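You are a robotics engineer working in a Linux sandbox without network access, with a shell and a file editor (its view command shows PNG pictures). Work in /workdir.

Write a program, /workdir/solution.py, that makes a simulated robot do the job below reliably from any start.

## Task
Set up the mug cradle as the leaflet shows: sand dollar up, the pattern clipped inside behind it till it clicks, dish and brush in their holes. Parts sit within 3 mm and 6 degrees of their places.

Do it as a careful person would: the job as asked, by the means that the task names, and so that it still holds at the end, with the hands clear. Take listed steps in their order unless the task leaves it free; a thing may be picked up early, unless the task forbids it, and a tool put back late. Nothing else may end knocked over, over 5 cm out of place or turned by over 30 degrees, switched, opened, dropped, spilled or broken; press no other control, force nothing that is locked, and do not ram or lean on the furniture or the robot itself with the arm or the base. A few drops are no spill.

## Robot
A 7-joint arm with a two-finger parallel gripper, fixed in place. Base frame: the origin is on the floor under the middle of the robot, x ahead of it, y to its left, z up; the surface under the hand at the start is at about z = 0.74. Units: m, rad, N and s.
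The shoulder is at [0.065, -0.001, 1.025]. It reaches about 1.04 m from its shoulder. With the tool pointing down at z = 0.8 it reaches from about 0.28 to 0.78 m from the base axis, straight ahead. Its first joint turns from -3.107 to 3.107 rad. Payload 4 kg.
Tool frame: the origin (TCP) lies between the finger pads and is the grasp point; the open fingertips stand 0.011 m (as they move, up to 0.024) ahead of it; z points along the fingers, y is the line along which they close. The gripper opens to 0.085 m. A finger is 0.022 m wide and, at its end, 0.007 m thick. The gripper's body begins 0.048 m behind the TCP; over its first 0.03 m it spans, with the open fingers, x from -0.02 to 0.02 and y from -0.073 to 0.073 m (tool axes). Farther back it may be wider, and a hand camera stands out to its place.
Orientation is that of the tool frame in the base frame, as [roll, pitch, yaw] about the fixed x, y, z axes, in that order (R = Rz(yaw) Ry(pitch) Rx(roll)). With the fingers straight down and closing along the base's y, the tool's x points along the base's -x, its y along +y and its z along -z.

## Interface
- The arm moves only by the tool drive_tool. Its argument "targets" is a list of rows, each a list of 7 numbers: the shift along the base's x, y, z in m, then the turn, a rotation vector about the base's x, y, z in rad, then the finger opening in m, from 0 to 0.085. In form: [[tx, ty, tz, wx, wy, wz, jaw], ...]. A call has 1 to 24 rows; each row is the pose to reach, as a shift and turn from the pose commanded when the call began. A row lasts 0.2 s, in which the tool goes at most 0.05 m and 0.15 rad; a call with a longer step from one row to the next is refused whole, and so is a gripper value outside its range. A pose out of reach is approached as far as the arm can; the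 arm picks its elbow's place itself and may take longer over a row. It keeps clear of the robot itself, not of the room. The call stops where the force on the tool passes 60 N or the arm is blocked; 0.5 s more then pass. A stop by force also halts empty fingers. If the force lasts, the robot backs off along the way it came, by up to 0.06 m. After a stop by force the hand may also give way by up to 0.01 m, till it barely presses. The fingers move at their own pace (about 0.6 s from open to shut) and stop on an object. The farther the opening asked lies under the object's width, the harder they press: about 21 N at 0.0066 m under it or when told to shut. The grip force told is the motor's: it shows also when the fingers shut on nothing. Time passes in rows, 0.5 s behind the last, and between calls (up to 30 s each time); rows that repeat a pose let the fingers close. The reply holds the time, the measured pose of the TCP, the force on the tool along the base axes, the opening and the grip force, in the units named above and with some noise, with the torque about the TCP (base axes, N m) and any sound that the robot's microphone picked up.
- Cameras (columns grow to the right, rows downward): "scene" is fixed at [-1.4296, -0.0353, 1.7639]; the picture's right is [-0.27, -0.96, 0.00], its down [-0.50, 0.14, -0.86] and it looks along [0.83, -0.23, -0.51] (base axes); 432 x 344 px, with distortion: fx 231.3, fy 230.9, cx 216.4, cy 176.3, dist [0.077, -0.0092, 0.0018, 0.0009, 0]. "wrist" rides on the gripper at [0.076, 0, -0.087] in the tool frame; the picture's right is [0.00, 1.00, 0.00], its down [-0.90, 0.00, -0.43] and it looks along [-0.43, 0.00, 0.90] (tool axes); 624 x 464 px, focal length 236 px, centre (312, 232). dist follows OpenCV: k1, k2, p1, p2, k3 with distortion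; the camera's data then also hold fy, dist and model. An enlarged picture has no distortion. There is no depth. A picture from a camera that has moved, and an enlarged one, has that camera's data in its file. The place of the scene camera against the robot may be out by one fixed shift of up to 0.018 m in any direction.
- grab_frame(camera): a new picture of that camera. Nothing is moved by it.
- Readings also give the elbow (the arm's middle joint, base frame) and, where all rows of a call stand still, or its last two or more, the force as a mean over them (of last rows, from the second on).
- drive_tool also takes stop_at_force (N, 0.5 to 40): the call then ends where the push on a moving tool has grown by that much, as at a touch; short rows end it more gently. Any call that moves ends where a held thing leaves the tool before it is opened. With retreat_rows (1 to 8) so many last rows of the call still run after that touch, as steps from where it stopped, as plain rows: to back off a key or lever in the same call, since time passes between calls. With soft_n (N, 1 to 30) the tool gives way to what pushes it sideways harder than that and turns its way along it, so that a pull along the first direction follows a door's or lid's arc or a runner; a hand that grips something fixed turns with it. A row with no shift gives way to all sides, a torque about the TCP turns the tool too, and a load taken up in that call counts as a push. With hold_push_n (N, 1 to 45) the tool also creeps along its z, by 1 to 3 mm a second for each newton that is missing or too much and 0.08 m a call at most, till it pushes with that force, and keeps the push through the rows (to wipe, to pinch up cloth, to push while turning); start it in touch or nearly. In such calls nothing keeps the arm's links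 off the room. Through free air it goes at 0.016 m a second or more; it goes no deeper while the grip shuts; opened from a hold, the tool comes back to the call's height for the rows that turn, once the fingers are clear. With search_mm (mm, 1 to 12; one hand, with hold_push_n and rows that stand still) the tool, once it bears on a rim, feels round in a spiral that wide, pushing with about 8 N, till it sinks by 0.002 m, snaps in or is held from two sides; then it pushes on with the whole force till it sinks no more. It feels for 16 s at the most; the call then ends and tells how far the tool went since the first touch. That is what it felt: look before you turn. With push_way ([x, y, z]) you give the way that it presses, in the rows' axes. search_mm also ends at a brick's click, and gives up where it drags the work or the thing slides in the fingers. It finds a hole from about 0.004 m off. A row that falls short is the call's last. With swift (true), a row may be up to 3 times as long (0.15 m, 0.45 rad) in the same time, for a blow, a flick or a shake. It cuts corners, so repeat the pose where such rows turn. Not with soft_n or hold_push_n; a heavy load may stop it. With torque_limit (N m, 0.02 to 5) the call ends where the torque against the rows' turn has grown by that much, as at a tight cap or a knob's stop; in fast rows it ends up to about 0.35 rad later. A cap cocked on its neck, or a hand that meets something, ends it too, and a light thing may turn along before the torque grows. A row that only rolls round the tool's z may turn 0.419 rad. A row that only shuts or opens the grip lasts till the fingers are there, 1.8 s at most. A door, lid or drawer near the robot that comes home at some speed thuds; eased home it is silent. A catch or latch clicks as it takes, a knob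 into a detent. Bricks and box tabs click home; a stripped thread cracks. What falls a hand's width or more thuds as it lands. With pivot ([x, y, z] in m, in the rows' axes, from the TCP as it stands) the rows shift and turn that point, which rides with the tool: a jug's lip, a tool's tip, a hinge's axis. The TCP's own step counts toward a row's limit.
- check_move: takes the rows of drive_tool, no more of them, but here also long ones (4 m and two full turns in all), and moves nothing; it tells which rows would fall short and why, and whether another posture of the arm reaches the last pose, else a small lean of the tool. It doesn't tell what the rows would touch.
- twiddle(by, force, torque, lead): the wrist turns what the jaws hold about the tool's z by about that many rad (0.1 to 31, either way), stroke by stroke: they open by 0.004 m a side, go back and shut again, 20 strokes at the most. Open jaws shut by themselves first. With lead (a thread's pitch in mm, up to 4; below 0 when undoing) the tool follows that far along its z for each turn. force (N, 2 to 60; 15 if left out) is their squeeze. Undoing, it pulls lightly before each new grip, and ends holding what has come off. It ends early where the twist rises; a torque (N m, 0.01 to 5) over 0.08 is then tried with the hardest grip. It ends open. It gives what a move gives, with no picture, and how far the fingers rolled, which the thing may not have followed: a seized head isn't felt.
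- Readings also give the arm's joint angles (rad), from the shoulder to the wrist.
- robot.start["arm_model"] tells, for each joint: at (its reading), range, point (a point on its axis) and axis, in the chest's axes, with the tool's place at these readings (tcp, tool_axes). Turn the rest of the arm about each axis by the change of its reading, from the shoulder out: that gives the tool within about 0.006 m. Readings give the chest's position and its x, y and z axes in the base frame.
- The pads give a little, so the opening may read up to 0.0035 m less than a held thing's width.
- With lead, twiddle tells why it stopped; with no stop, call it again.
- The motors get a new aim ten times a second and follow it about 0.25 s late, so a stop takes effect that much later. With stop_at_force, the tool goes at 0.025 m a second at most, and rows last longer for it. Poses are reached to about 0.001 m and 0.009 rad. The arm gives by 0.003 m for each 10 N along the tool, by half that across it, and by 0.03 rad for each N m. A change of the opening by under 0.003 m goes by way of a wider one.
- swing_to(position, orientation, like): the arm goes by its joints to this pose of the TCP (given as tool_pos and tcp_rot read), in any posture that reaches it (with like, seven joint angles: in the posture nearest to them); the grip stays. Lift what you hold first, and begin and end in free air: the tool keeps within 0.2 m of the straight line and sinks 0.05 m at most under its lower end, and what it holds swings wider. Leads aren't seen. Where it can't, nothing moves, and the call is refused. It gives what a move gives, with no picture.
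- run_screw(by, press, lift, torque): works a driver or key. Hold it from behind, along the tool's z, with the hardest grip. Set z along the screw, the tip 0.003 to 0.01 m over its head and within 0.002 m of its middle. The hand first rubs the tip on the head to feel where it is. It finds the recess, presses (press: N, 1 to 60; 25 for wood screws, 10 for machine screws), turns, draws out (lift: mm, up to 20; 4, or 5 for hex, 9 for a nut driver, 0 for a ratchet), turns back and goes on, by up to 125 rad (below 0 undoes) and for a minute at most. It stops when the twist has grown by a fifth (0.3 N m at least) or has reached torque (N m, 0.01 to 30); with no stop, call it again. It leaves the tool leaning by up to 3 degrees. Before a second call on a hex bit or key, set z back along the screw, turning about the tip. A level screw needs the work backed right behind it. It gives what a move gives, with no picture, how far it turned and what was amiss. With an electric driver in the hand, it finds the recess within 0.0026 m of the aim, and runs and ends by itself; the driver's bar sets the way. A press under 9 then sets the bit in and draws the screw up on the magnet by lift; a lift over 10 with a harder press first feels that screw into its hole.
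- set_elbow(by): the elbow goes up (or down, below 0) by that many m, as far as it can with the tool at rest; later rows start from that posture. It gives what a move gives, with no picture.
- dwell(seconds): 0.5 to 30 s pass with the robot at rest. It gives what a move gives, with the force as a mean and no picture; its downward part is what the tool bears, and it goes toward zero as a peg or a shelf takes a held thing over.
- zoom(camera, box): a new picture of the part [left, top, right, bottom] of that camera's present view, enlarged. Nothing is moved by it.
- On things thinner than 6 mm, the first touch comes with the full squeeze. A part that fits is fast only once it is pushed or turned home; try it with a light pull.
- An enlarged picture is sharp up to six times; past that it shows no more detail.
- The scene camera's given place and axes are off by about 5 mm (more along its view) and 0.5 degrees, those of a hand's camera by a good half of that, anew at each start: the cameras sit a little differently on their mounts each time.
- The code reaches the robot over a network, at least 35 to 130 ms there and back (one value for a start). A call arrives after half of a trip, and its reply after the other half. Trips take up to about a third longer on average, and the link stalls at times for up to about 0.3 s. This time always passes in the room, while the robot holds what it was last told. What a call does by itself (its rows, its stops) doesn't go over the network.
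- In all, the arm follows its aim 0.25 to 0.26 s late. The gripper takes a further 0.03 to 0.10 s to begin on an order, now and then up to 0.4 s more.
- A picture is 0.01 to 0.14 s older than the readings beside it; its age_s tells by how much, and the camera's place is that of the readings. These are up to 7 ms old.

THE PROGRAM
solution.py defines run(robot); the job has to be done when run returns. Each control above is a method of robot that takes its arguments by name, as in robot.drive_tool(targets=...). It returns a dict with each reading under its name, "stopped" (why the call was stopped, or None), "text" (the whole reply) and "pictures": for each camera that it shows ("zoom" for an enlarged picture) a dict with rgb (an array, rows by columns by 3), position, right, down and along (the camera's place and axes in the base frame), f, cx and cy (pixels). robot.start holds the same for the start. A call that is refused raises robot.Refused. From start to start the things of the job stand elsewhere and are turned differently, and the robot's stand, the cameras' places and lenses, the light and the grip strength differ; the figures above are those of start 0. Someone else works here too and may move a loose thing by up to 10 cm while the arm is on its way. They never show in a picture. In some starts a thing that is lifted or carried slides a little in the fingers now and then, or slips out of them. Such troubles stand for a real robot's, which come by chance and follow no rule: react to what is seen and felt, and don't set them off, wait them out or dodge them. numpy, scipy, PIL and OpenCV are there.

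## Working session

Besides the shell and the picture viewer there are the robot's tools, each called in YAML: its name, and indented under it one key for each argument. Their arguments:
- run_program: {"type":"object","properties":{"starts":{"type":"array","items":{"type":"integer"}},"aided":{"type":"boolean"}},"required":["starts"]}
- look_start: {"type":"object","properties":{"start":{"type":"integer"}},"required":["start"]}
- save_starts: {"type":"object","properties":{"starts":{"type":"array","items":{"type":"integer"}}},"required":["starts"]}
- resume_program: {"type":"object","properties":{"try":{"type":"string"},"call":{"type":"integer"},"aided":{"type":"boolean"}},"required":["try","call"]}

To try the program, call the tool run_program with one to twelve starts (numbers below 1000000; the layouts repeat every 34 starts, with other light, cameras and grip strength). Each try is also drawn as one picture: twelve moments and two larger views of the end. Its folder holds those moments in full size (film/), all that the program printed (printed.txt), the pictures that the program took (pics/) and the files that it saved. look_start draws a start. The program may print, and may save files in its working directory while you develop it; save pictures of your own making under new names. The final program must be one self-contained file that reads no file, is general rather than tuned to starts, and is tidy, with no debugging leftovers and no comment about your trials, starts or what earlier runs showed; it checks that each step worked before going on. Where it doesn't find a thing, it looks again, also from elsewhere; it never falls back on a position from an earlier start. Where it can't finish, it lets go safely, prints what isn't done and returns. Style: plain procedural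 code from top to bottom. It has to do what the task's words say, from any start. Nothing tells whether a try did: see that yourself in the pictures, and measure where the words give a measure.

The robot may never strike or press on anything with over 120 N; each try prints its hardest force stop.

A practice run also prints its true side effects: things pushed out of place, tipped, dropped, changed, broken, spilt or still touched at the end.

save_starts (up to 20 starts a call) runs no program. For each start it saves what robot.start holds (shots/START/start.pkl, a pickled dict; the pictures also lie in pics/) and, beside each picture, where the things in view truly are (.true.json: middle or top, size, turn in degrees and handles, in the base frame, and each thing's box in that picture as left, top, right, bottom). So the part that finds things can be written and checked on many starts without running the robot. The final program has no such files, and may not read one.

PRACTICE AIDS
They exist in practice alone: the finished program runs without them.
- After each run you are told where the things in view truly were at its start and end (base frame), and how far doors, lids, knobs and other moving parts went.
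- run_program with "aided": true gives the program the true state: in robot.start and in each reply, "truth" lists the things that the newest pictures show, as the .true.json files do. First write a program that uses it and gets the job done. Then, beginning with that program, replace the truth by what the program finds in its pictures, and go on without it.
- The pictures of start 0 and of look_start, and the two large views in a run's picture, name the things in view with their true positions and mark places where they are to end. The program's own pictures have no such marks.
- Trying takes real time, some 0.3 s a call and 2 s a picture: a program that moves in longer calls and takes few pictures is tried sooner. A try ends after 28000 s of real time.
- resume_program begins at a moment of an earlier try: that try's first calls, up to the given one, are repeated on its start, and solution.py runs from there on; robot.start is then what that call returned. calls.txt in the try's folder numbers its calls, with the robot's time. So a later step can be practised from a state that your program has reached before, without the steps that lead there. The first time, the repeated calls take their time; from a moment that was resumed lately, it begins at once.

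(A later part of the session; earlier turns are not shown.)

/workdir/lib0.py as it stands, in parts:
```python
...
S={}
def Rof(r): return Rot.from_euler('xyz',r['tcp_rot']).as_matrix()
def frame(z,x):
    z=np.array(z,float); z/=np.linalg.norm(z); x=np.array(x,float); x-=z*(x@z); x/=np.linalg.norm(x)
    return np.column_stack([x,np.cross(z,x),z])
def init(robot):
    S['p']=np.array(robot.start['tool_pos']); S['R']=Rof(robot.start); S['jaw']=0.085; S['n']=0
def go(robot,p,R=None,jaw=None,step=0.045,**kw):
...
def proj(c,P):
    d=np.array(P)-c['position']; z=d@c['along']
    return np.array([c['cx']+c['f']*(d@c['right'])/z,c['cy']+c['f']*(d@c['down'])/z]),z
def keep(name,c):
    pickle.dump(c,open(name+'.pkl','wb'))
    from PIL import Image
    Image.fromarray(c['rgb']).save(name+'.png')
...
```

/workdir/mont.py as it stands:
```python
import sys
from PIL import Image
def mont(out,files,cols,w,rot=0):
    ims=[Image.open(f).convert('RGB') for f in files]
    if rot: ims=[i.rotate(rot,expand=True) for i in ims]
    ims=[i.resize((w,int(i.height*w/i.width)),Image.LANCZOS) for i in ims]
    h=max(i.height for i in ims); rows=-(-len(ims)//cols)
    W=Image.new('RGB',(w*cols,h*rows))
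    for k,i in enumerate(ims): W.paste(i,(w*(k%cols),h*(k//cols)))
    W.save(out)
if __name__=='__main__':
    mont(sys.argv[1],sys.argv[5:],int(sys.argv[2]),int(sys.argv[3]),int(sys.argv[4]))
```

View /workdir/pics/a.png

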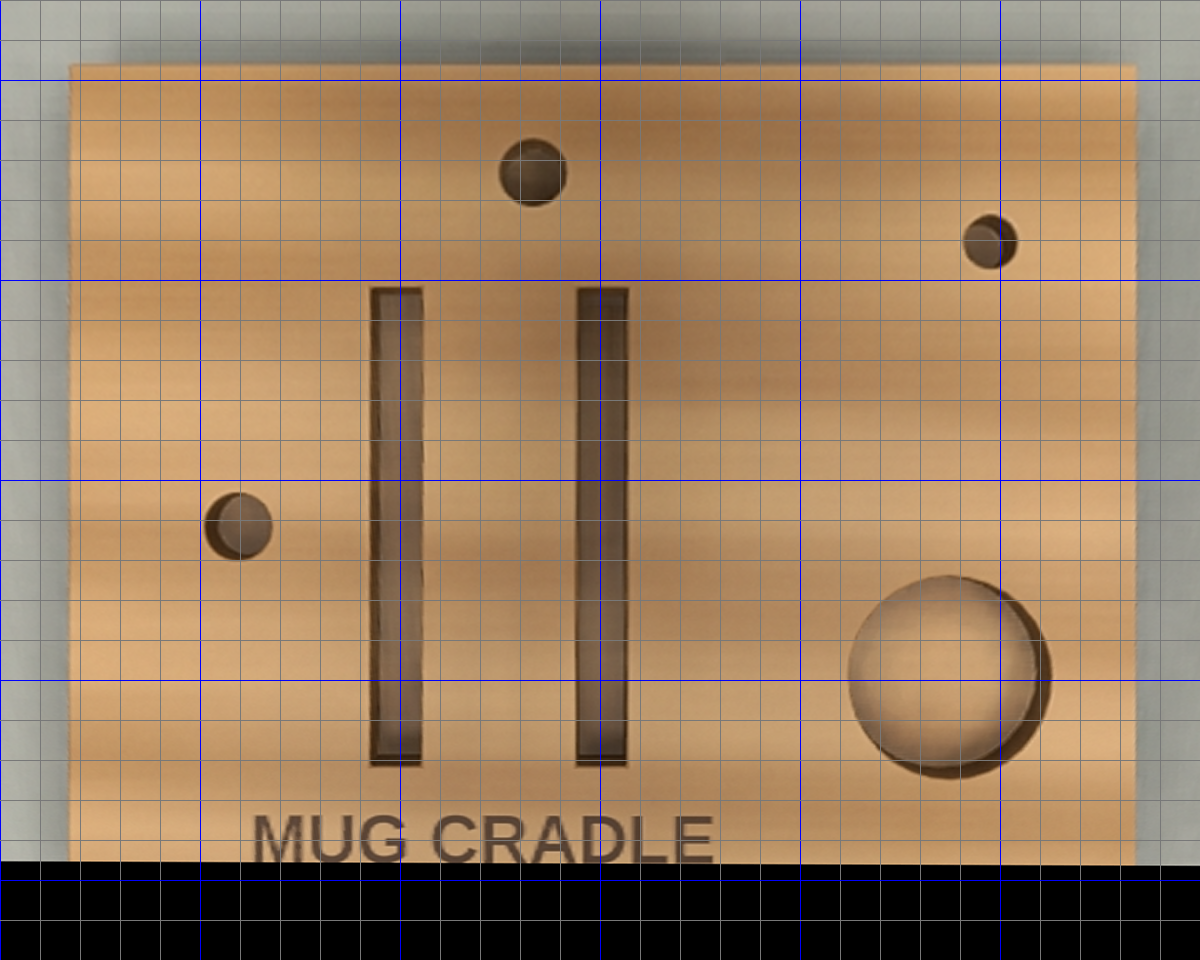

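```bash
cd /workdir; cat >> lib0.py <<'E'
def rotm(a,t):
    K=np.array([[0,-a[2],a[1]],[a[2],0,-a[0]],[-a[1],a[0],0]]); return np.eye(3)+np.sin(t)*K+(1-np.cos(t))*K@K
def fk(q):
    m=S['arm']; R=np.eye(3); t=np.array(S['chest'],float); P=[];A=[]
    for i in range(7):
        a=np.array(m['axis'][i]); a/=np.linalg.norm(a); p=np.array(m['point'][i])
        P.append(R@p+t); A.append(R@a); Q=rotm(a,q[i]-m['at'][i]); t=t+R@(p-Q@p); R=R@Q
    return R@np.array(m['tcp'])+t, R@np.array(m['tool_axes']).T, np.array(P),np.array(A)
def ik(p,R):
    lo,hi=np.array(S['arm']['range']).T; lo=lo+0.08; hi=hi-0.08; best=None
    w=p-R[:,2]*0.31; az=np.arctan2(w[1],w[0]-0.06)
    for j5,j6,j7 in [(0,1.2,0),(0,1.2,2.3),(0,1.2,-2.3),(1.3,1.2,0),(-1.3,1.2,0),(0,-0.5,0)]:
        q=np.array([az,0.5,0,1.5,j5,j6,j7])
        for it in range(60):
            t,Q,P,A=fk(q); e=np.r_[p-t,0.3*Rot.from_matrix(R@Q.T).as_rotvec()]
            if np.linalg.norm(e)<1e-4: break
            J=np.vstack([np.cross(A,t-P).T,0.3*A.T])*[1,1,0.3,1,1,1,1]
            d=J.T@np.linalg.solve(J@J.T+1e-4*np.eye(6),e)*[1,1,0.3,1,1,1,1]
            q=np.clip(q+d*min(1,0.4/abs(d).max()),lo,hi)
        else: continue
        c=np.sum(((2*q-lo-hi)/(hi-lo))**4)+q[2]**2
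        if best is None or c<best[0]: best=(c,q)
    return None if best is None else best[1]
def swing(robot,p,R):
    if 'arm' not in S: S['arm']=robot.start['arm_model']; S['chest']=robot.start['chest position']
    q=ik(np.array(p),R)
    if q is None: print('no ik',p); return None
    try: r=robot.swing_to(position=[float(v) for v in p],orientation=Rot.from_matrix(R).as_euler('xyz').tolist(),like=q.tolist())
    except robot.Refused as e: print('refused',e); return None
    S['p']=np.array(p,float); S['R']=R
    print('swing',r['t'],r['stopped'],np.round(1000*(r['tool_pos']-S['p']),1),Rot.from_matrix(Rof(r)@R.T).as_rotvec().round(3),q.round(2),np.round(r['joint angles']-q,2))
    return r
def view(robot,P,az,el,dist,half,name,flip=1):
    P=np.array(P); az,el=np.radians([az,el]); h=np.array([np.cos(az),np.sin(az),0])
    z=h*np.cos(el)-np.array([0,0,np.sin(el)]); R=frame(z,flip*(h+[0,0,1]))
    p=P-R[:,2]*dist-R@np.array([0.076,0,-0.087])
    if S['p'][2]<1.03: go(robot,[*S['p'][:2],1.04])
    if swing(robot,[*p[:2],max(p[2],1.04)],R) is None: return
    r=go(robot,p,R)
    c=dict(position=p+R@[0.076,0,-0.087],right=R[:,1],down=R@[-0.9025,0,-0.4307],along=R@[-0.4307,0,0.9025],f=235.8,cx=312,cy=232)
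    uv,z=proj(c,P); h=half*c['f']/z
    r2=robot.zoom(camera='wrist',box=[int(max(0,uv[0]-h*1.345)),int(max(0,uv[1]-h)),int(min(624,uv[0]+h*1.345)),int(min(464,uv[1]+h))])
    c=r2['pictures']['zoom']; c['tool_pos']=r2.get('tool_pos',r['tool_pos']); c['tcp_rot']=r2.get('tcp_rot',r['tcp_rot']); keep(name,c)
    print(name,r['tool_pos'],r2.get('tool_pos'),(Rof(c).T@(c['position']-c['tool_pos'])).round(4),(Rof(c).T@c['along']).round(4),(Rof(c).T@c['right']).round(4),c['f'],c['cx'],c['cy'])
E
cat lib0.py - > solution.py <<'E'
def run(robot):
    init(robot)
    B=[0.468,0.07,0.76]
    view(robot,B,0,90,0.5,0.3,'b0')
    keep('over',robot.grab_frame(camera='wrist')['pictures']['wrist'])
    view(robot,B,0,90,0.27,0.13,'b1')
    view(robot,B,100,90,0.27,0.14,'b2')
    view(robot,B,-80,90,0.27,0.14,'b3')
    view(robot,B,-90,55,0.3,0.13,'b4')
    view(robot,B,90,55,0.3,0.13,'b5')
    view(robot,B,0,55,0.3,0.13,'b6')
    view(robot,[0.45,0.405,0.779],81,35,0.26,0.07,'s1')
    view(robot,[0.45,0.405,0.779],81,90,0.26,0.12,'s2')
    view(robot,[0.45,0.405,0.779],-9,60,0.26,0.11,'s3')
    M=[0.468,-0.2,0.805]
    view(robot,M,-20,90,0.26,0.11,'m1')
    view(robot,M,20,45,0.26,0.09,'m2')
    view(robot,M,-90,25,0.28,0.08,'m3')
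    view(robot,M,40,30,0.28,0.09,'m4')
    C=[0.555,-0.305,0.83]
    view(robot,C,0,90,0.18,0.04,'c1')
    view(robot,C,90,20,0.2,0.045,'c2',-1)
    view(robot,C,90,45,0.2,0.045,'c3')
    view(robot,C,0,45,0.2,0.045,'c4')
    view(robot,[0.358,-0.23,0.77],-90,50,0.26,0.05,'d1')
    view(robot,[0.363,-0.32,0.83],-90,35,0.28,0.1,'r1')
E
```

```text
(no output)
```

run_program:
  starts: [1]
  aided: true

```text
start 1: the program ran to its end; ended at 188 s after 69 calls; force stops 0; side effects: none; picture: runs/005_start1/film.png
truly, at the start (base frame, m): cradle base middle [0.468, 0.07, 0.75], turned -90.0 degrees; notched saddle middle [0.459, 0.465, 0.779], turned -99.0 degrees; notched saddle middle [0.45, 0.405, 0.779], turned -99.0 degrees; frosted glass mug middle [0.461, -0.181, 0.805], turned -70.0 degrees; paint dish middle [0.358, -0.23, 0.77], turned -90.0 degrees; chubby blue brush middle [0.363, -0.32, 0.821], turned -90.0 degrees; pattern clip middle [0.555, -0.305, 0.816], turned -90.0 degrees; mug board middle [0.448, -0.23, 0.789], turned -90.0 degrees; leaflet middle [0.743, 0.046, 0.873], turned -88.0 degrees
truly, at the end (base frame, m): cradle base middle [0.468, 0.07, 0.75], turned -90.0 degrees; notched saddle middle [0.459, 0.465, 0.779], turned -99.0 degrees; notched saddle middle [0.45, 0.405, 0.779], turned -99.0 degrees; frosted glass mug middle [0.461, -0.181, 0.805], turned -70.0 degrees; paint dish middle [0.358, -0.23, 0.77], turned -90.0 degrees; chubby blue brush middle [0.349, -0.306, 0.819], turned -93.0 degrees; pattern clip middle [0.555, -0.305, 0.816], turned -90.0 degrees; mug board middle [0.448, -0.23, 0.789], turned -90.0 degrees; leaflet middle [0.743, 0.046, 0.873], turned -88.0 degrees
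e [ 0.0769 -0.001  -0.0866] [-0.4309 -0.0019  0.9025] [-0.0021  1.0001  0.0012] 452.7 313.0 445.4
swing 101.8 None [-0.2 -0.1  0.2] [-0.003  0.001 -0.004] [ 1.43  0.4   0.07  1.51  0.52  1.25 -1.69] [ 0.01  0.    0.02 -0.   -0.01  0.    0.01]
s3 [0.2991, 0.4276, 0.8897] None [ 0.0762 -0.001  -0.0876] [-4.312e-01 -9.000e-04  9.023e-01] [-1.4e-03  1.0e+00  3.0e-04] 492.8 313.0 468.2
swing 112.5 None [0.4 0.5 0.4] [-0.     0.004  0.002] [-0.49  0.19 -0.01  1.67  0.    1.28  0.13] [ 0.05  0.    0.06 -0.   -0.01  0.01  0.01]
m1 [0.3968, -0.1743, 0.9778] None [ 0.0753 -0.0005 -0.0875] [-0.4299 -0.      0.9029] [-0.0027  1.     -0.0013] 492.8 313.0 468.2
swing 121.5 None [-0.1  0.1  0.3] [-0.001 -0.001 -0.001] [-1.49  0.19 -0.03  1.99 -0.79  1.3   2.16] [ 0.05 -0.    0.06  0.   -0.01  0.01  0.01]
m2 [0.3027, -0.2588, 0.8739] None [ 0.0764 -0.001  -0.0872] [-0.4316  0.002   0.902 ] [-0.0019  0.9999 -0.0032] 605.5 313.3 522.2
swing 134.1 None [-0.2  0.3 -0.1] [ 0.003 -0.001  0.005] [ 0.67  0.64  0.1   1.6  -2.32 -1.69  0.75] [-0.02 -0.   -0.04  0.    0.01 -0.01 -0.01]
m3 [0.4685, 0.0068, 0.8179] None [ 0.0756  0.0004 -0.0875] [-0.4325  0.0021  0.9016] [-4.0e-04  1.0e+00 -2.6e-03] 729.4 313.5 581.5
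swing 149.4 None [ 0.4 -0.1 -0.2] [ 0.001  0.003 -0.   ] [-1.55  0.62 -0.11  1.53 -0.76  1.67  2.34] [ 0.    0.    0.01 -0.   -0.    0.   -0.  ]
m4 [0.3115, -0.333, 0.8356] None [ 0.0771 -0.0011 -0.0864] [-4.331e-01  5.000e-04  9.014e-01] [-0.0017  1.     -0.0014] 651.2 313.4 544.1
swing 158.8 None [-0.   0.3  0.5] [0.004 0.    0.003] [-0.64  0.51 -0.02  1.19  0.01  1.44  0.62] [ 0.    0.    0.01 -0.   -0.01  0.    0.01]
c1 [0.4787, -0.3047, 0.9227] None [ 0.0762 -0.0008 -0.0867] [-4.305e-01 -8.000e-04  9.027e-01] [-0.0017  1.      0.    ] 937.1 314.0 681.1
no ik [np.float64(0.555), np.float64(-0.3851917352560569), 1.04]
no ik [np.float64(0.555), np.float64(-0.4386431816442575), 1.04]
swing 166.5 None [-0.1 -0.6 -0.4] [0.003 0.    0.003] [-1.15  0.19 -0.01  1.99 -1.    0.86  1.78] [-0.01  0.01 -0.   -0.01  0.    0.01 -0.  ]
c4 [0.4223, -0.3037, 0.8569] None [ 0.0765 -0.0009 -0.0876] [-4.307e-01  7.000e-04  9.026e-01] [-0.0014  1.     -0.0015] 925.3 314.0 675.5
swing 183.9 None [ 0.   0.1 -0.7] [0.001 0.004 0.   ] [ 0.49  0.14  0.07  1.98  0.63  1.39 -2.23] [ 0.01  0.    0.01 -0.   -0.   -0.    0.  ]
d1 [0.359, -0.0604, 0.8539] None [ 0.0759  0.0005 -0.0874] [-0.4303 -0.      0.9027] [-9.e-04  1.e+00 -4.e-04] 1089.8 314.3 754.3
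refused it found no way there; nothing moved
```

```bash
cd /workdir; D=$(ls -d runs/* | tail -1); head -c 3800 $D/printed.txt; python3 mont.py pics/a.png 3 624 0 $D/{over,s1,s3,m2,m3,m4,c2,c3,c4,d1,r1,m1}.png
```

```text
swing 7.2 None [ 0.2 -0.1 -0.2] [ 0.002  0.002 -0.004] [ 0.21  0.06  0.01  1.39 -0.    1.69 -0.2 ] [-0.01  0.   -0.01  0.   -0.   -0.   -0.  ]
b0 [0.3924, 0.0698, 1.1727] None [ 0.0756 -0.0009 -0.0873] [-4.302e-01 -5.000e-04  9.028e-01] [-2.2e-03  1.0e+00 -4.0e-04] 349.5 312.7 343.9
swing 10.6 None [-0.1  0.2  0.1] [ 0.002  0.003 -0.004] [ 0.21  0.09  0.01  1.78 -0.    1.27 -0.2 ] [-0.02  0.   -0.02 -0.    0.    0.   -0.  ]
b1 [0.3915, 0.0704, 0.9434] None [ 0.0759 -0.0008 -0.0869] [-4.305e-01 -3.000e-04  9.025e-01] [-2.e-03  1.e+00 -5.e-04] 434.0 312.9 427.0
swing 19.7 None [ 0.1 -0.5  0. ] [ 0.    -0.001 -0.001] [-0.06  0.28 -0.06  1.54  0.02  1.32  1.74] [-0.03  0.   -0.04  0.    0.01 -0.   -0.01]
b2 [0.4806, -0.005, 0.9421] None [ 0.0772 -0.0003 -0.0877] [-4.309e-01 -7.000e-04  9.024e-01] [-2.2e-03  1.0e+00 -3.0e-04] 403.1 312.9 396.6
swing 33.2 None [ 0.3  0.4 -0.1] [-0.004 -0.002  0.003] [ 0.39  0.28  0.05  1.55 -0.02  1.32 -1.73] [ 0.01 -0.    0.01  0.    0.   -0.    0.  ]
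b3 [0.4542, 0.1443, 0.9432] None [ 0.0758  0.001  -0.0868] [-4.302e-01 -3.000e-04  9.028e-01] [-1.1e-03  1.0e+00 -2.0e-04] 403.1 312.9 396.6
swing 38.4 None [-0.4 -0.   0.1] [-0.004 -0.003 -0.001] [ 0.86  0.74  0.11  0.97  0.37  1.86 -2.31] [ 0.02 -0.    0.04  0.   -0.02 -0.01  0.01]
b4 [0.4674, 0.2543, 0.8906] None [ 0.0756  0.0001 -0.0876] [-4.313e-01  5.000e-04  9.023e-01] [-1.e-03  1.e+00 -9.e-04] 482.4 313.0 463.2
swing 55.3 None [0.4 0.3 0. ] [0.    0.    0.002] [-0.68  0.51 -0.09  1.39 -0.45  1.61  2.23] [-0.02  0.   -0.04 -0.    0.02 -0.01 -0.01]
b5 [0.4685, -0.1148, 0.8907] None [ 0.077  -0.0005 -0.0865] [-4.312e-01  1.000e-04  9.022e-01] [-0.0025  1.     -0.0012] 482.4 313.0 463.2
swing 68.8 None [0.1 0.  0.6] [ 0.    -0.002  0.   ] [ 0.76 -0.54 -0.08  2.41  0.51  0.91 -1.09] [-0.06 -0.   -0.02 -0.   -0.03 -0.02  0.04]
STOP t: 70.3
tool_pos: [0.2842, 0.07, 0.9973]
tcp_rot: [3.14, -0.611, 0.0]
contact_force: [0.9, 0.6, 0.5]
wrist_torque: [-0.03, 0.02, 0.0]
opening: 0.085
grip_force: 0.0
joint angles: [0.387, -0.51, -0.262, 2.529, 0.387, 0.644, -0.908]
elbow: [-0.1297, -0.0866, 1.3915]
out of reach, approached as far as the arm can: row 2 (row 2: joint 4 at its end (1 is at the shoulder); short by 0.031 m and 0.0 rad)
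joints allow a turn about the tool's z of: [2.094, -4.189]
chest position: [-0.0001, 0.0, 1.0248]
chest axes: [[1.0, 0.0, 0.0], [0.0, 1.0, 0.0], [0.0, 0.0, 1.0]]
b6 [0.2842, 0.07, 0.9973] None [ 0.0761 -0.0008 -0.0874] [-4.306e-01  3.000e-04  9.026e-01] [-0.0016  1.     -0.001 ] 482.4 313.0 463.2
swing 78.2 None [-0.1 -0.6  0. ] [-0.002 -0.002 -0.002] [-0.17  0.23 -0.09  2.1   2.01 -1.1  -0.94] [ 0.   -0.    0.01 -0.    0.   -0.    0.  ]
s1 [0.4217, 0.2226, 0.8154] None [ 0.0773 -0.0008 -0.0862] [-0.4318  0.0016  0.902 ] [-0.0019  1.     -0.0027] 778.5 313.7 605.1
swing 91.7 None [0.2 0.6 0. ] [-0.002 -0.001 -0.001] [ 0.7   0.47 -0.02  1.26  0.01  1.41  0.69] [-0.01  0.   -0.02 -0.    0.01  0.   -0.01]
s2 [0.4388, 0.3296, 0.9522] None [ 0.0769 -0.001  -0.0866] [-0.4309 -0.0019  0.9025] [-0.0021  1.0001  0.0012] 452.7 313.0 445.4
swing 101.8 None [-0.2 -0.1  0.2] [-0.003  0.001 -0.004] [ 1.43  0.4   0.07  1.51  0.52  1.25 -1.69] [ 0.01  0.    0.02 -0.   -0.01  0.    0.01]
s3 [0.2991, 0.4276, 0.8897] None [ 0.0762 -0.001  -0.0876] [-4.312e-01 -9.000e-04  9.023e-01] [-1.4e-03  1.0e+00  3.0e-04] 492.8 313.0 468.2
swing 112.5 None [0.4 0.5 0.4] [-0.     0.004  0.002] [-0.49  0.19 -0.01  1.67  0.    1.28  0.13] [ 0.05  0.    0.06 -0.   -0.01  0.01  0.01]
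m1 [0.3968, -0.1743, 0.9778] None [ 0.0753 -0.0005 -0.0875] [-0.4299 -0.      0.9029] [-0.0027  1.     -0.0013] 492.8 313.0 468.2
swing 121.5 None [-0.1  0.1  0.3] [-0.001 -0.001 -0.001] [-1.49  0.19 -0.03  1.99 -0.79  1.3   2.16] [ 0.05 -0.    0.06  0.   -0.01  0.01  0.01]
m2 [0.3027, -0.Traceback (most recent call last):
  File "/workdir/mont.py", line 12, in <module>
    mont(sys.argv[1],sys.argv[5:],int(sys.argv[2]),int(sys.argv[3]),int(sys.argv[4]))
    ~~~~^^^^^^^^^^^^^^^^^^^^^^^^^^^^^^^^^^^^^^^^^^^^^^^^^^^^^^^^^^^^^^^^^^^^^^^^^^^^^
  File "/workdir/mont.py", line 4, in mont
    ims=[Image.open(f).convert('RGB') for f in files]
         ~~~~~~~~~~^^^
    fp = builtins.open(filename, "rb")
FileNotFoundError: [Errno 2] No such file or directory: 'runs/005_start1/c2.png'
```

```bash
cd /workdir; D=runs/005_start1; python3 mont.py pics/a.png 3 624 0 $D/{over,s1,s3,m2,m3,m4,c4,d1,m1}.png
```

```text
(no output)
```

View /workdir/pics/a.png

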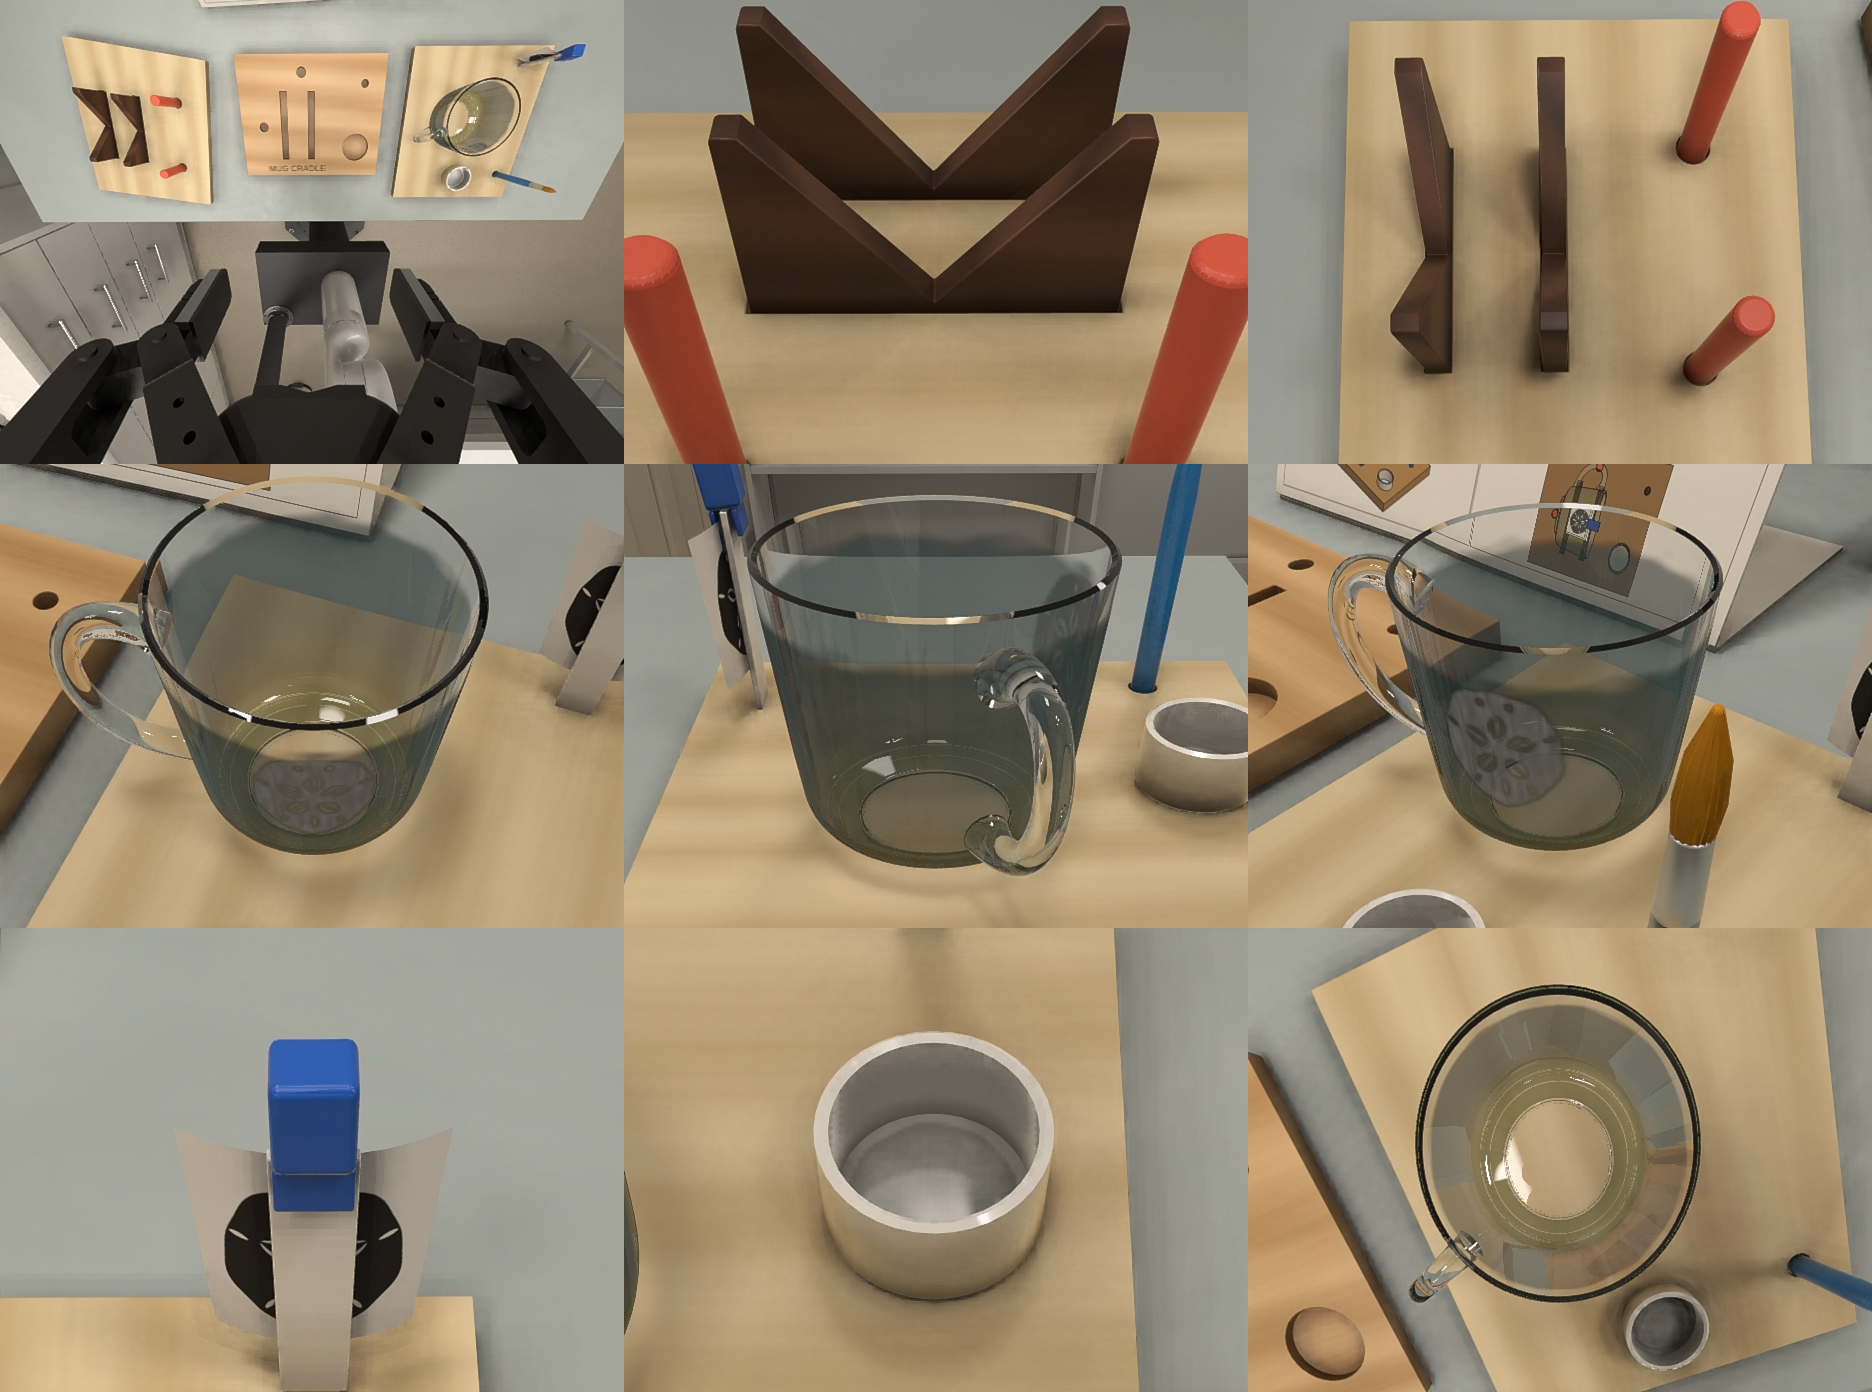

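```bash
cd /workdir; cat > cal0.py <<'E'
import pickle,cv2,numpy as np,sys
from scipy.spatial.transform import Rotation as Rot
from scipy.optimize import least_squares
from scipy.ndimage import map_coordinates, gaussian_filter1d
np.set_printoptions(precision=2,suppress=True,linewidth=200)
def load(f):
    c=pickle.load(open(f,'rb')); c['R0']=Rot.from_matrix(np.column_stack([c['right'],c['down'],c['along']])).as_matrix(); c['p0']=c['position']
    c['g']=cv2.GaussianBlur(c['rgb'][...,0].astype('f4'),(0,0),0.7); return c
def cam(c,h): return c['p0']+c['R0']@h[:3], c['R0']@Rot.from_rotvec(h[3:6]).as_matrix()
def proj(c,h,P):
    p,R=cam(c,h); d=(P-p)@R; return c['f']*(1+h[6])*d[:,:2]/d[:,2:]+[c['cx']+h[7],c['cy']+h[7]]
def model(m):
    P=[];N=[]
    def rect(x,y,a,b,sg):
        for s in(-1,1):
            for t in np.linspace(-.9,.9,24): P.append([x+s*a,y+t*b]);N.append([s*sg,0])
            for t in np.linspace(-.6,.6,6 if sg>0 else 24): P.append([x+t*a,y+s*b]);N.append([0,s*sg])
    rect(m[0],m[2],m[3],m[4],1);rect(m[1],m[2],m[3],m[4],1)
    for k in range(4):
        x,y,r=m[5+3*k:8+3*k]
        for t in np.arange(24)*np.pi/12: P.append([x+r*np.cos(t),y+r*np.sin(t)]);N.append([np.cos(t),np.sin(t)])
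    rect(0,0,m[17],m[18],-1)
    return np.c_[P,np.zeros(len(P))],np.c_[N,np.zeros(len(P))]
if __name__=='__main__':
  for mode in (0,1):
   for free in ([],[7],[6,7]):
    cs=[load(f'runs/005_start1/b{i}.pkl') for i in range(6)]
    if mode:
        for c in cs:
            T=Rot.from_euler('xyz',c['tcp_rot']).as_matrix(); c['p0']=c['tool_pos']+T@[0.076,0,-0.087]; c['R0']=T@Rot.from_matrix(np.array([[0,1,0],[-.9025,0,-.4307],[-.4307,0,.9025]]).T).as_matrix()
    m=np.array([-52,0,-12,6.5,60.5,-92,-12,8.5,-17.5,78,8.5,98,60,6.8,88,-50,25.7,135,105])/1000
    x=np.r_[0,0,-0.003,np.zeros(5),0.468,0.069,0.76,0,0,-np.pi/2,m]
    def W(x):
        P,N=model(x[14:]); R=Rot.from_euler('xyz',x[11:14]).as_matrix(); return P@R.T+x[8:11],N@R.T
    for it,reach in enumerate((7,5,3,2,2,1.5)):
        P,N=W(x); obs=[]
        for c in cs:
            uv=proj(c,x,P); T=np.cross(N,[0,0,1]); t=proj(c,x,P+1e-4*T)-uv; n=np.c_[-t[:,1],t[:,0]]; n/=np.linalg.norm(n,axis=1)[:,None]
            n*=np.sign(np.sum(n*(proj(c,x,P+1e-4*N)-uv),1))[:,None]
            s=np.arange(-reach-1,reach+1.01,0.1); Q=uv[:,None]+s[None,:,None]*n[:,None]
            v=map_coordinates(c['g'],[Q[...,1],Q[...,0]],order=3,mode='nearest'); g=gaussian_filter1d(v,4,axis=1,order=1)[:,10:-10]*10
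            k=g.argmax(1); ok=(g.max(1)>4)&(k>0)&(k<g.shape[1]-1)&(uv.min(1)>3)&(uv[:,0]<620)&(uv[:,1]<460)
            obs.append((ok,(uv+s[10:-10][k][:,None]*n)[ok],n[ok]))
        idx=[0,1,2,3,4,5,8,9,10,13]+(free+list(range(14,len(x))) if it>1 else [])
        def res(y,split=False):
            z=x.copy(); z[idx]=y; P,_=W(z)
            r=[np.sum((proj(c,z,P[ok])-q)*n,1) for c,(ok,q,n) in zip(cs,obs)]
            return r if split else np.concatenate(r)
        r=least_squares(res,x[idx],loss='cauchy',f_scale=0.3,x_scale=0.001); x[idx]=r.x
    print(mode,free,'cost',round(r.cost,1),np.array([np.median(abs(a)) for a in res(r.x,True)]),len(r.fun)); print(' he',x[:7]*1000,x[7],'base',x[8:11]*1000,np.degrees(x[13]));print(' ',x[14:]*1000)
E
python3 cal0.py
```

```text
0 [] cost 46.3 [0.1  0.11 0.2  0.79 0.1  0.2 ] 1704
 he [ 0.33  0.01 -2.35 -0.47 -0.06  6.82  0.  ] 0.0 base [467.39  70.75 759.08] -90.43598634274387
  [-52.1   -0.22 -11.95   6.7   60.55 -92.02 -12.02   8.62 -17.69  77.43   8.61  97.64  60.07   6.8   87.52 -49.78  25.7  134.43 104.62]
0 [7] cost 45.4 [0.1  0.11 0.2  0.72 0.11 0.18] 1705
 he [ 0.53  0.16 -2.52  0.78 -0.25  3.17  0.  ] -0.5425869840462796 base [467.39  70.82 759.18] -90.2309370009364
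  [-52.11  -0.15 -11.96   6.71  60.62 -92.08 -12.01   8.63 -17.66  77.54   8.62  97.79  60.1    6.8   87.68 -49.84  25.71 134.59 104.71]
0 [6, 7] cost 45.4 [0.1  0.1  0.2  0.71 0.11 0.18] 1705
 he [ 0.53  0.17 -2.52  0.77 -0.26  3.15 -0.07] -0.5471996665342328 base [467.39  70.82 759.18] -90.22999811609948
  [-52.11  -0.15 -11.96   6.71  60.62 -92.09 -12.01   8.63 -17.66  77.55   8.62  97.79  60.11   6.81  87.68 -49.84  25.71 134.6  104.71]
1 [] cost 21.3 [0.1  0.1  0.1  0.1  0.19 0.11] 1706
 he [ 0.59 -0.36 -2.88 -0.97  0.34  4.9   0.  ] 0.0 base [467.75  70.07 759.62] -90.23146714211798
  [-51.98  -0.15 -11.91   6.69  60.51 -91.86 -11.95   8.61 -17.63  77.42   8.6   97.64  60.06   6.8   87.56 -49.67  25.69 134.35 104.49]
1 [7] cost 19.4 [0.1 0.1 0.1 0.1 0.1 0.1] 1708
 he [ 0.76 -0.22 -3.11  0.36 -0.08  1.48  0.  ] -0.6304200240190895 base [467.75  70.11 759.73] -90.03631185027449
  [-52.03  -0.12 -11.92   6.7   60.59 -91.97 -11.95   8.63 -17.59  77.51   8.61  97.79  60.09   6.8   87.69 -49.77  25.71 134.55 104.62]
1 [6, 7] cost 19.5 [0.1  0.1  0.1  0.1  0.11 0.1 ] 1708
 he [ 0.76 -0.22 -3.11  0.38 -0.06  1.46  0.08] -0.6270629236860069 base [467.75  70.1  759.73] -90.03464851050339
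  [-52.03  -0.12 -11.92   6.7   60.58 -91.97 -11.95   8.62 -17.59  77.5    8.61  97.78  60.09   6.8   87.68 -49.76  25.71 134.54 104.61]
```

```bash
cd /workdir; cat > meas.py <<'E'
from cal0 import *
H=np.array([0.76e-3,-0.22e-3,-3.11e-3,0.36e-3,-0.08e-3,1.48e-3,0,-0.63])
def L(f):
    c=load(f)
    if 'tcp_rot' in c:
        T=Rot.from_euler('xyz',c['tcp_rot']).as_matrix(); c['p0']=c['tool_pos']+T@[0.076,0,-0.087]; c['R0']=T@Rot.from_matrix(np.array([[0,1,0],[-.9025,0,-.4307],[-.4307,0,.9025]]).T).as_matrix()
    return c
def plane(c,o,a,b,ra,rb,s,grid=0.01,h=H):
    A,B=np.meshgrid(np.arange(ra[0],ra[1],s),np.arange(rb[1],rb[0],-s))
    P=np.array(o)+A.reshape(-1,1)*a+B.reshape(-1,1)*b
    uv=proj(c,h,P).reshape(*A.shape,2).astype('f4')
    im=cv2.remap(c['rgb'],uv[...,0],uv[...,1],cv2.INTER_CUBIC); ov=im.copy()
    for g in np.arange(np.ceil(ra[0]/grid),ra[1]/grid):
        k=int(round((g*grid-ra[0])/s)); cv2.line(ov,(k,0),(k,9999),(0,255,255),1); cv2.putText(im,'%d'%round(g*grid*1000),(k+1,12),0,0.4,(255,255,0),1)
    for g in np.arange(np.ceil(rb[0]/grid),rb[1]/grid):
        k=int(round((rb[1]-g*grid)/s)); cv2.line(ov,(0,k),(9999,k),(0,255,255),1); cv2.putText(im,'%d'%round(g*grid*1000),(1,k-2),0,0.4,(255,255,0),1)
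    return cv2.addWeighted(im,0.75,ov,0.25,0)
def az(d): return np.array([np.cos(np.radians(d)),np.sin(np.radians(d)),0])
Z=np.array([0,0,1.])
def sheet(rows,f='pics/a.png'):
    R=[]
    for r in rows:
        h=max(i.shape[0] for i in r); R.append(np.hstack([np.pad(i,((0,h-i.shape[0]),(0,4),(0,0))) for i in r]))
    w=max(i.shape[1] for i in R); cv2.imwrite(f,np.vstack([np.pad(i,((0,4),(0,w-i.shape[1]),(0,0))) for i in R])[...,::-1])
E
python3 - <<'E'
from meas import *
D='runs/005_start1/'
cs=[L(D+n+'.pkl') for n in ('m1','m2','m3','m4')]
x=np.array([0.468,-0.2,0.852,0.0545])
t=np.arange(120)*np.pi/60; N=np.c_[np.cos(t),np.sin(t),0*t]
for reach in (10,5,4):
    obs=[]
    for c in cs:
        P=x[:3]+x[3]*N; uv=proj(c,H,P); tt=proj(c,H,P+1e-4*np.cross(N,Z))-uv; n=np.c_[-tt[:,1],tt[:,0]]; n/=np.linalg.norm(n,axis=1)[:,None]
        s=np.arange(-reach-10,reach+10.01,0.1); Q=uv[:,None]+s[None,:,None]*n[:,None]
        v=map_coordinates(c['g'],[Q[...,1],Q[...,0]],order=1,mode='nearest'); g=gaussian_filter1d(v,30,axis=1,order=2)[:,100:-100]
        k=g.argmax(1); obs.append((uv+s[100:-100][k][:,None]*n,n))
    r=least_squares(lambda x:np.concatenate([np.sum((proj(c,H,x[:3]+x[3]*N)-q)*n,1) for c,(q,n) in zip(cs,obs)]),x,loss='cauchy',f_scale=0.5,x_scale=1e-3); x=r.x
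print(x*1000,np.median(abs(r.fun)))
o=np.r_[x[:2],0.758]
a=plane(L(D+'s1.pkl'),np.array([0.45,0.405,0.746])+az(-99)*0.006,az(-9),Z,(-0.07,0.07),(0,0.08),0.00018)
b=plane(cs[1],o,az(110),Z,(-0.01,0.11),(-0.005,0.105),0.0002)
c=plane(cs[0],o+[0,0,0.094],az(110),az(200),(0.03,0.09),(-0.02,0.02),0.00012,0.005)
d=plane(L(D+'c4.pkl'),[0.541,-0.305,0.8],az(-90),Z,(-0.035,0.035),(-0.01,0.075),0.00014,0.005)
e=plane(L(D+'c1.pkl'),[0.55,-0.305,0.856],az(-90),az(0),(-0.035,0.035),(-0.02,0.025),0.00012,0.005)
f=plane(L('runs/004_start1/clip2z.pkl'),[0.55,-0.296,0.8],az(180),Z,(-0.03,0.02),(0,0.08),0.00014,0.005)
g=plane(cs[2],[0.55,-0.296,0.8],az(180),Z,(-0.03,0.02),(-0.02,0.06),0.00014,0.005)
sheet([[a,b,c],[d,e,f,g]])
E
```

```text
[ 468.13 -199.77  852.04   54.43] 0.7983337387822151
```

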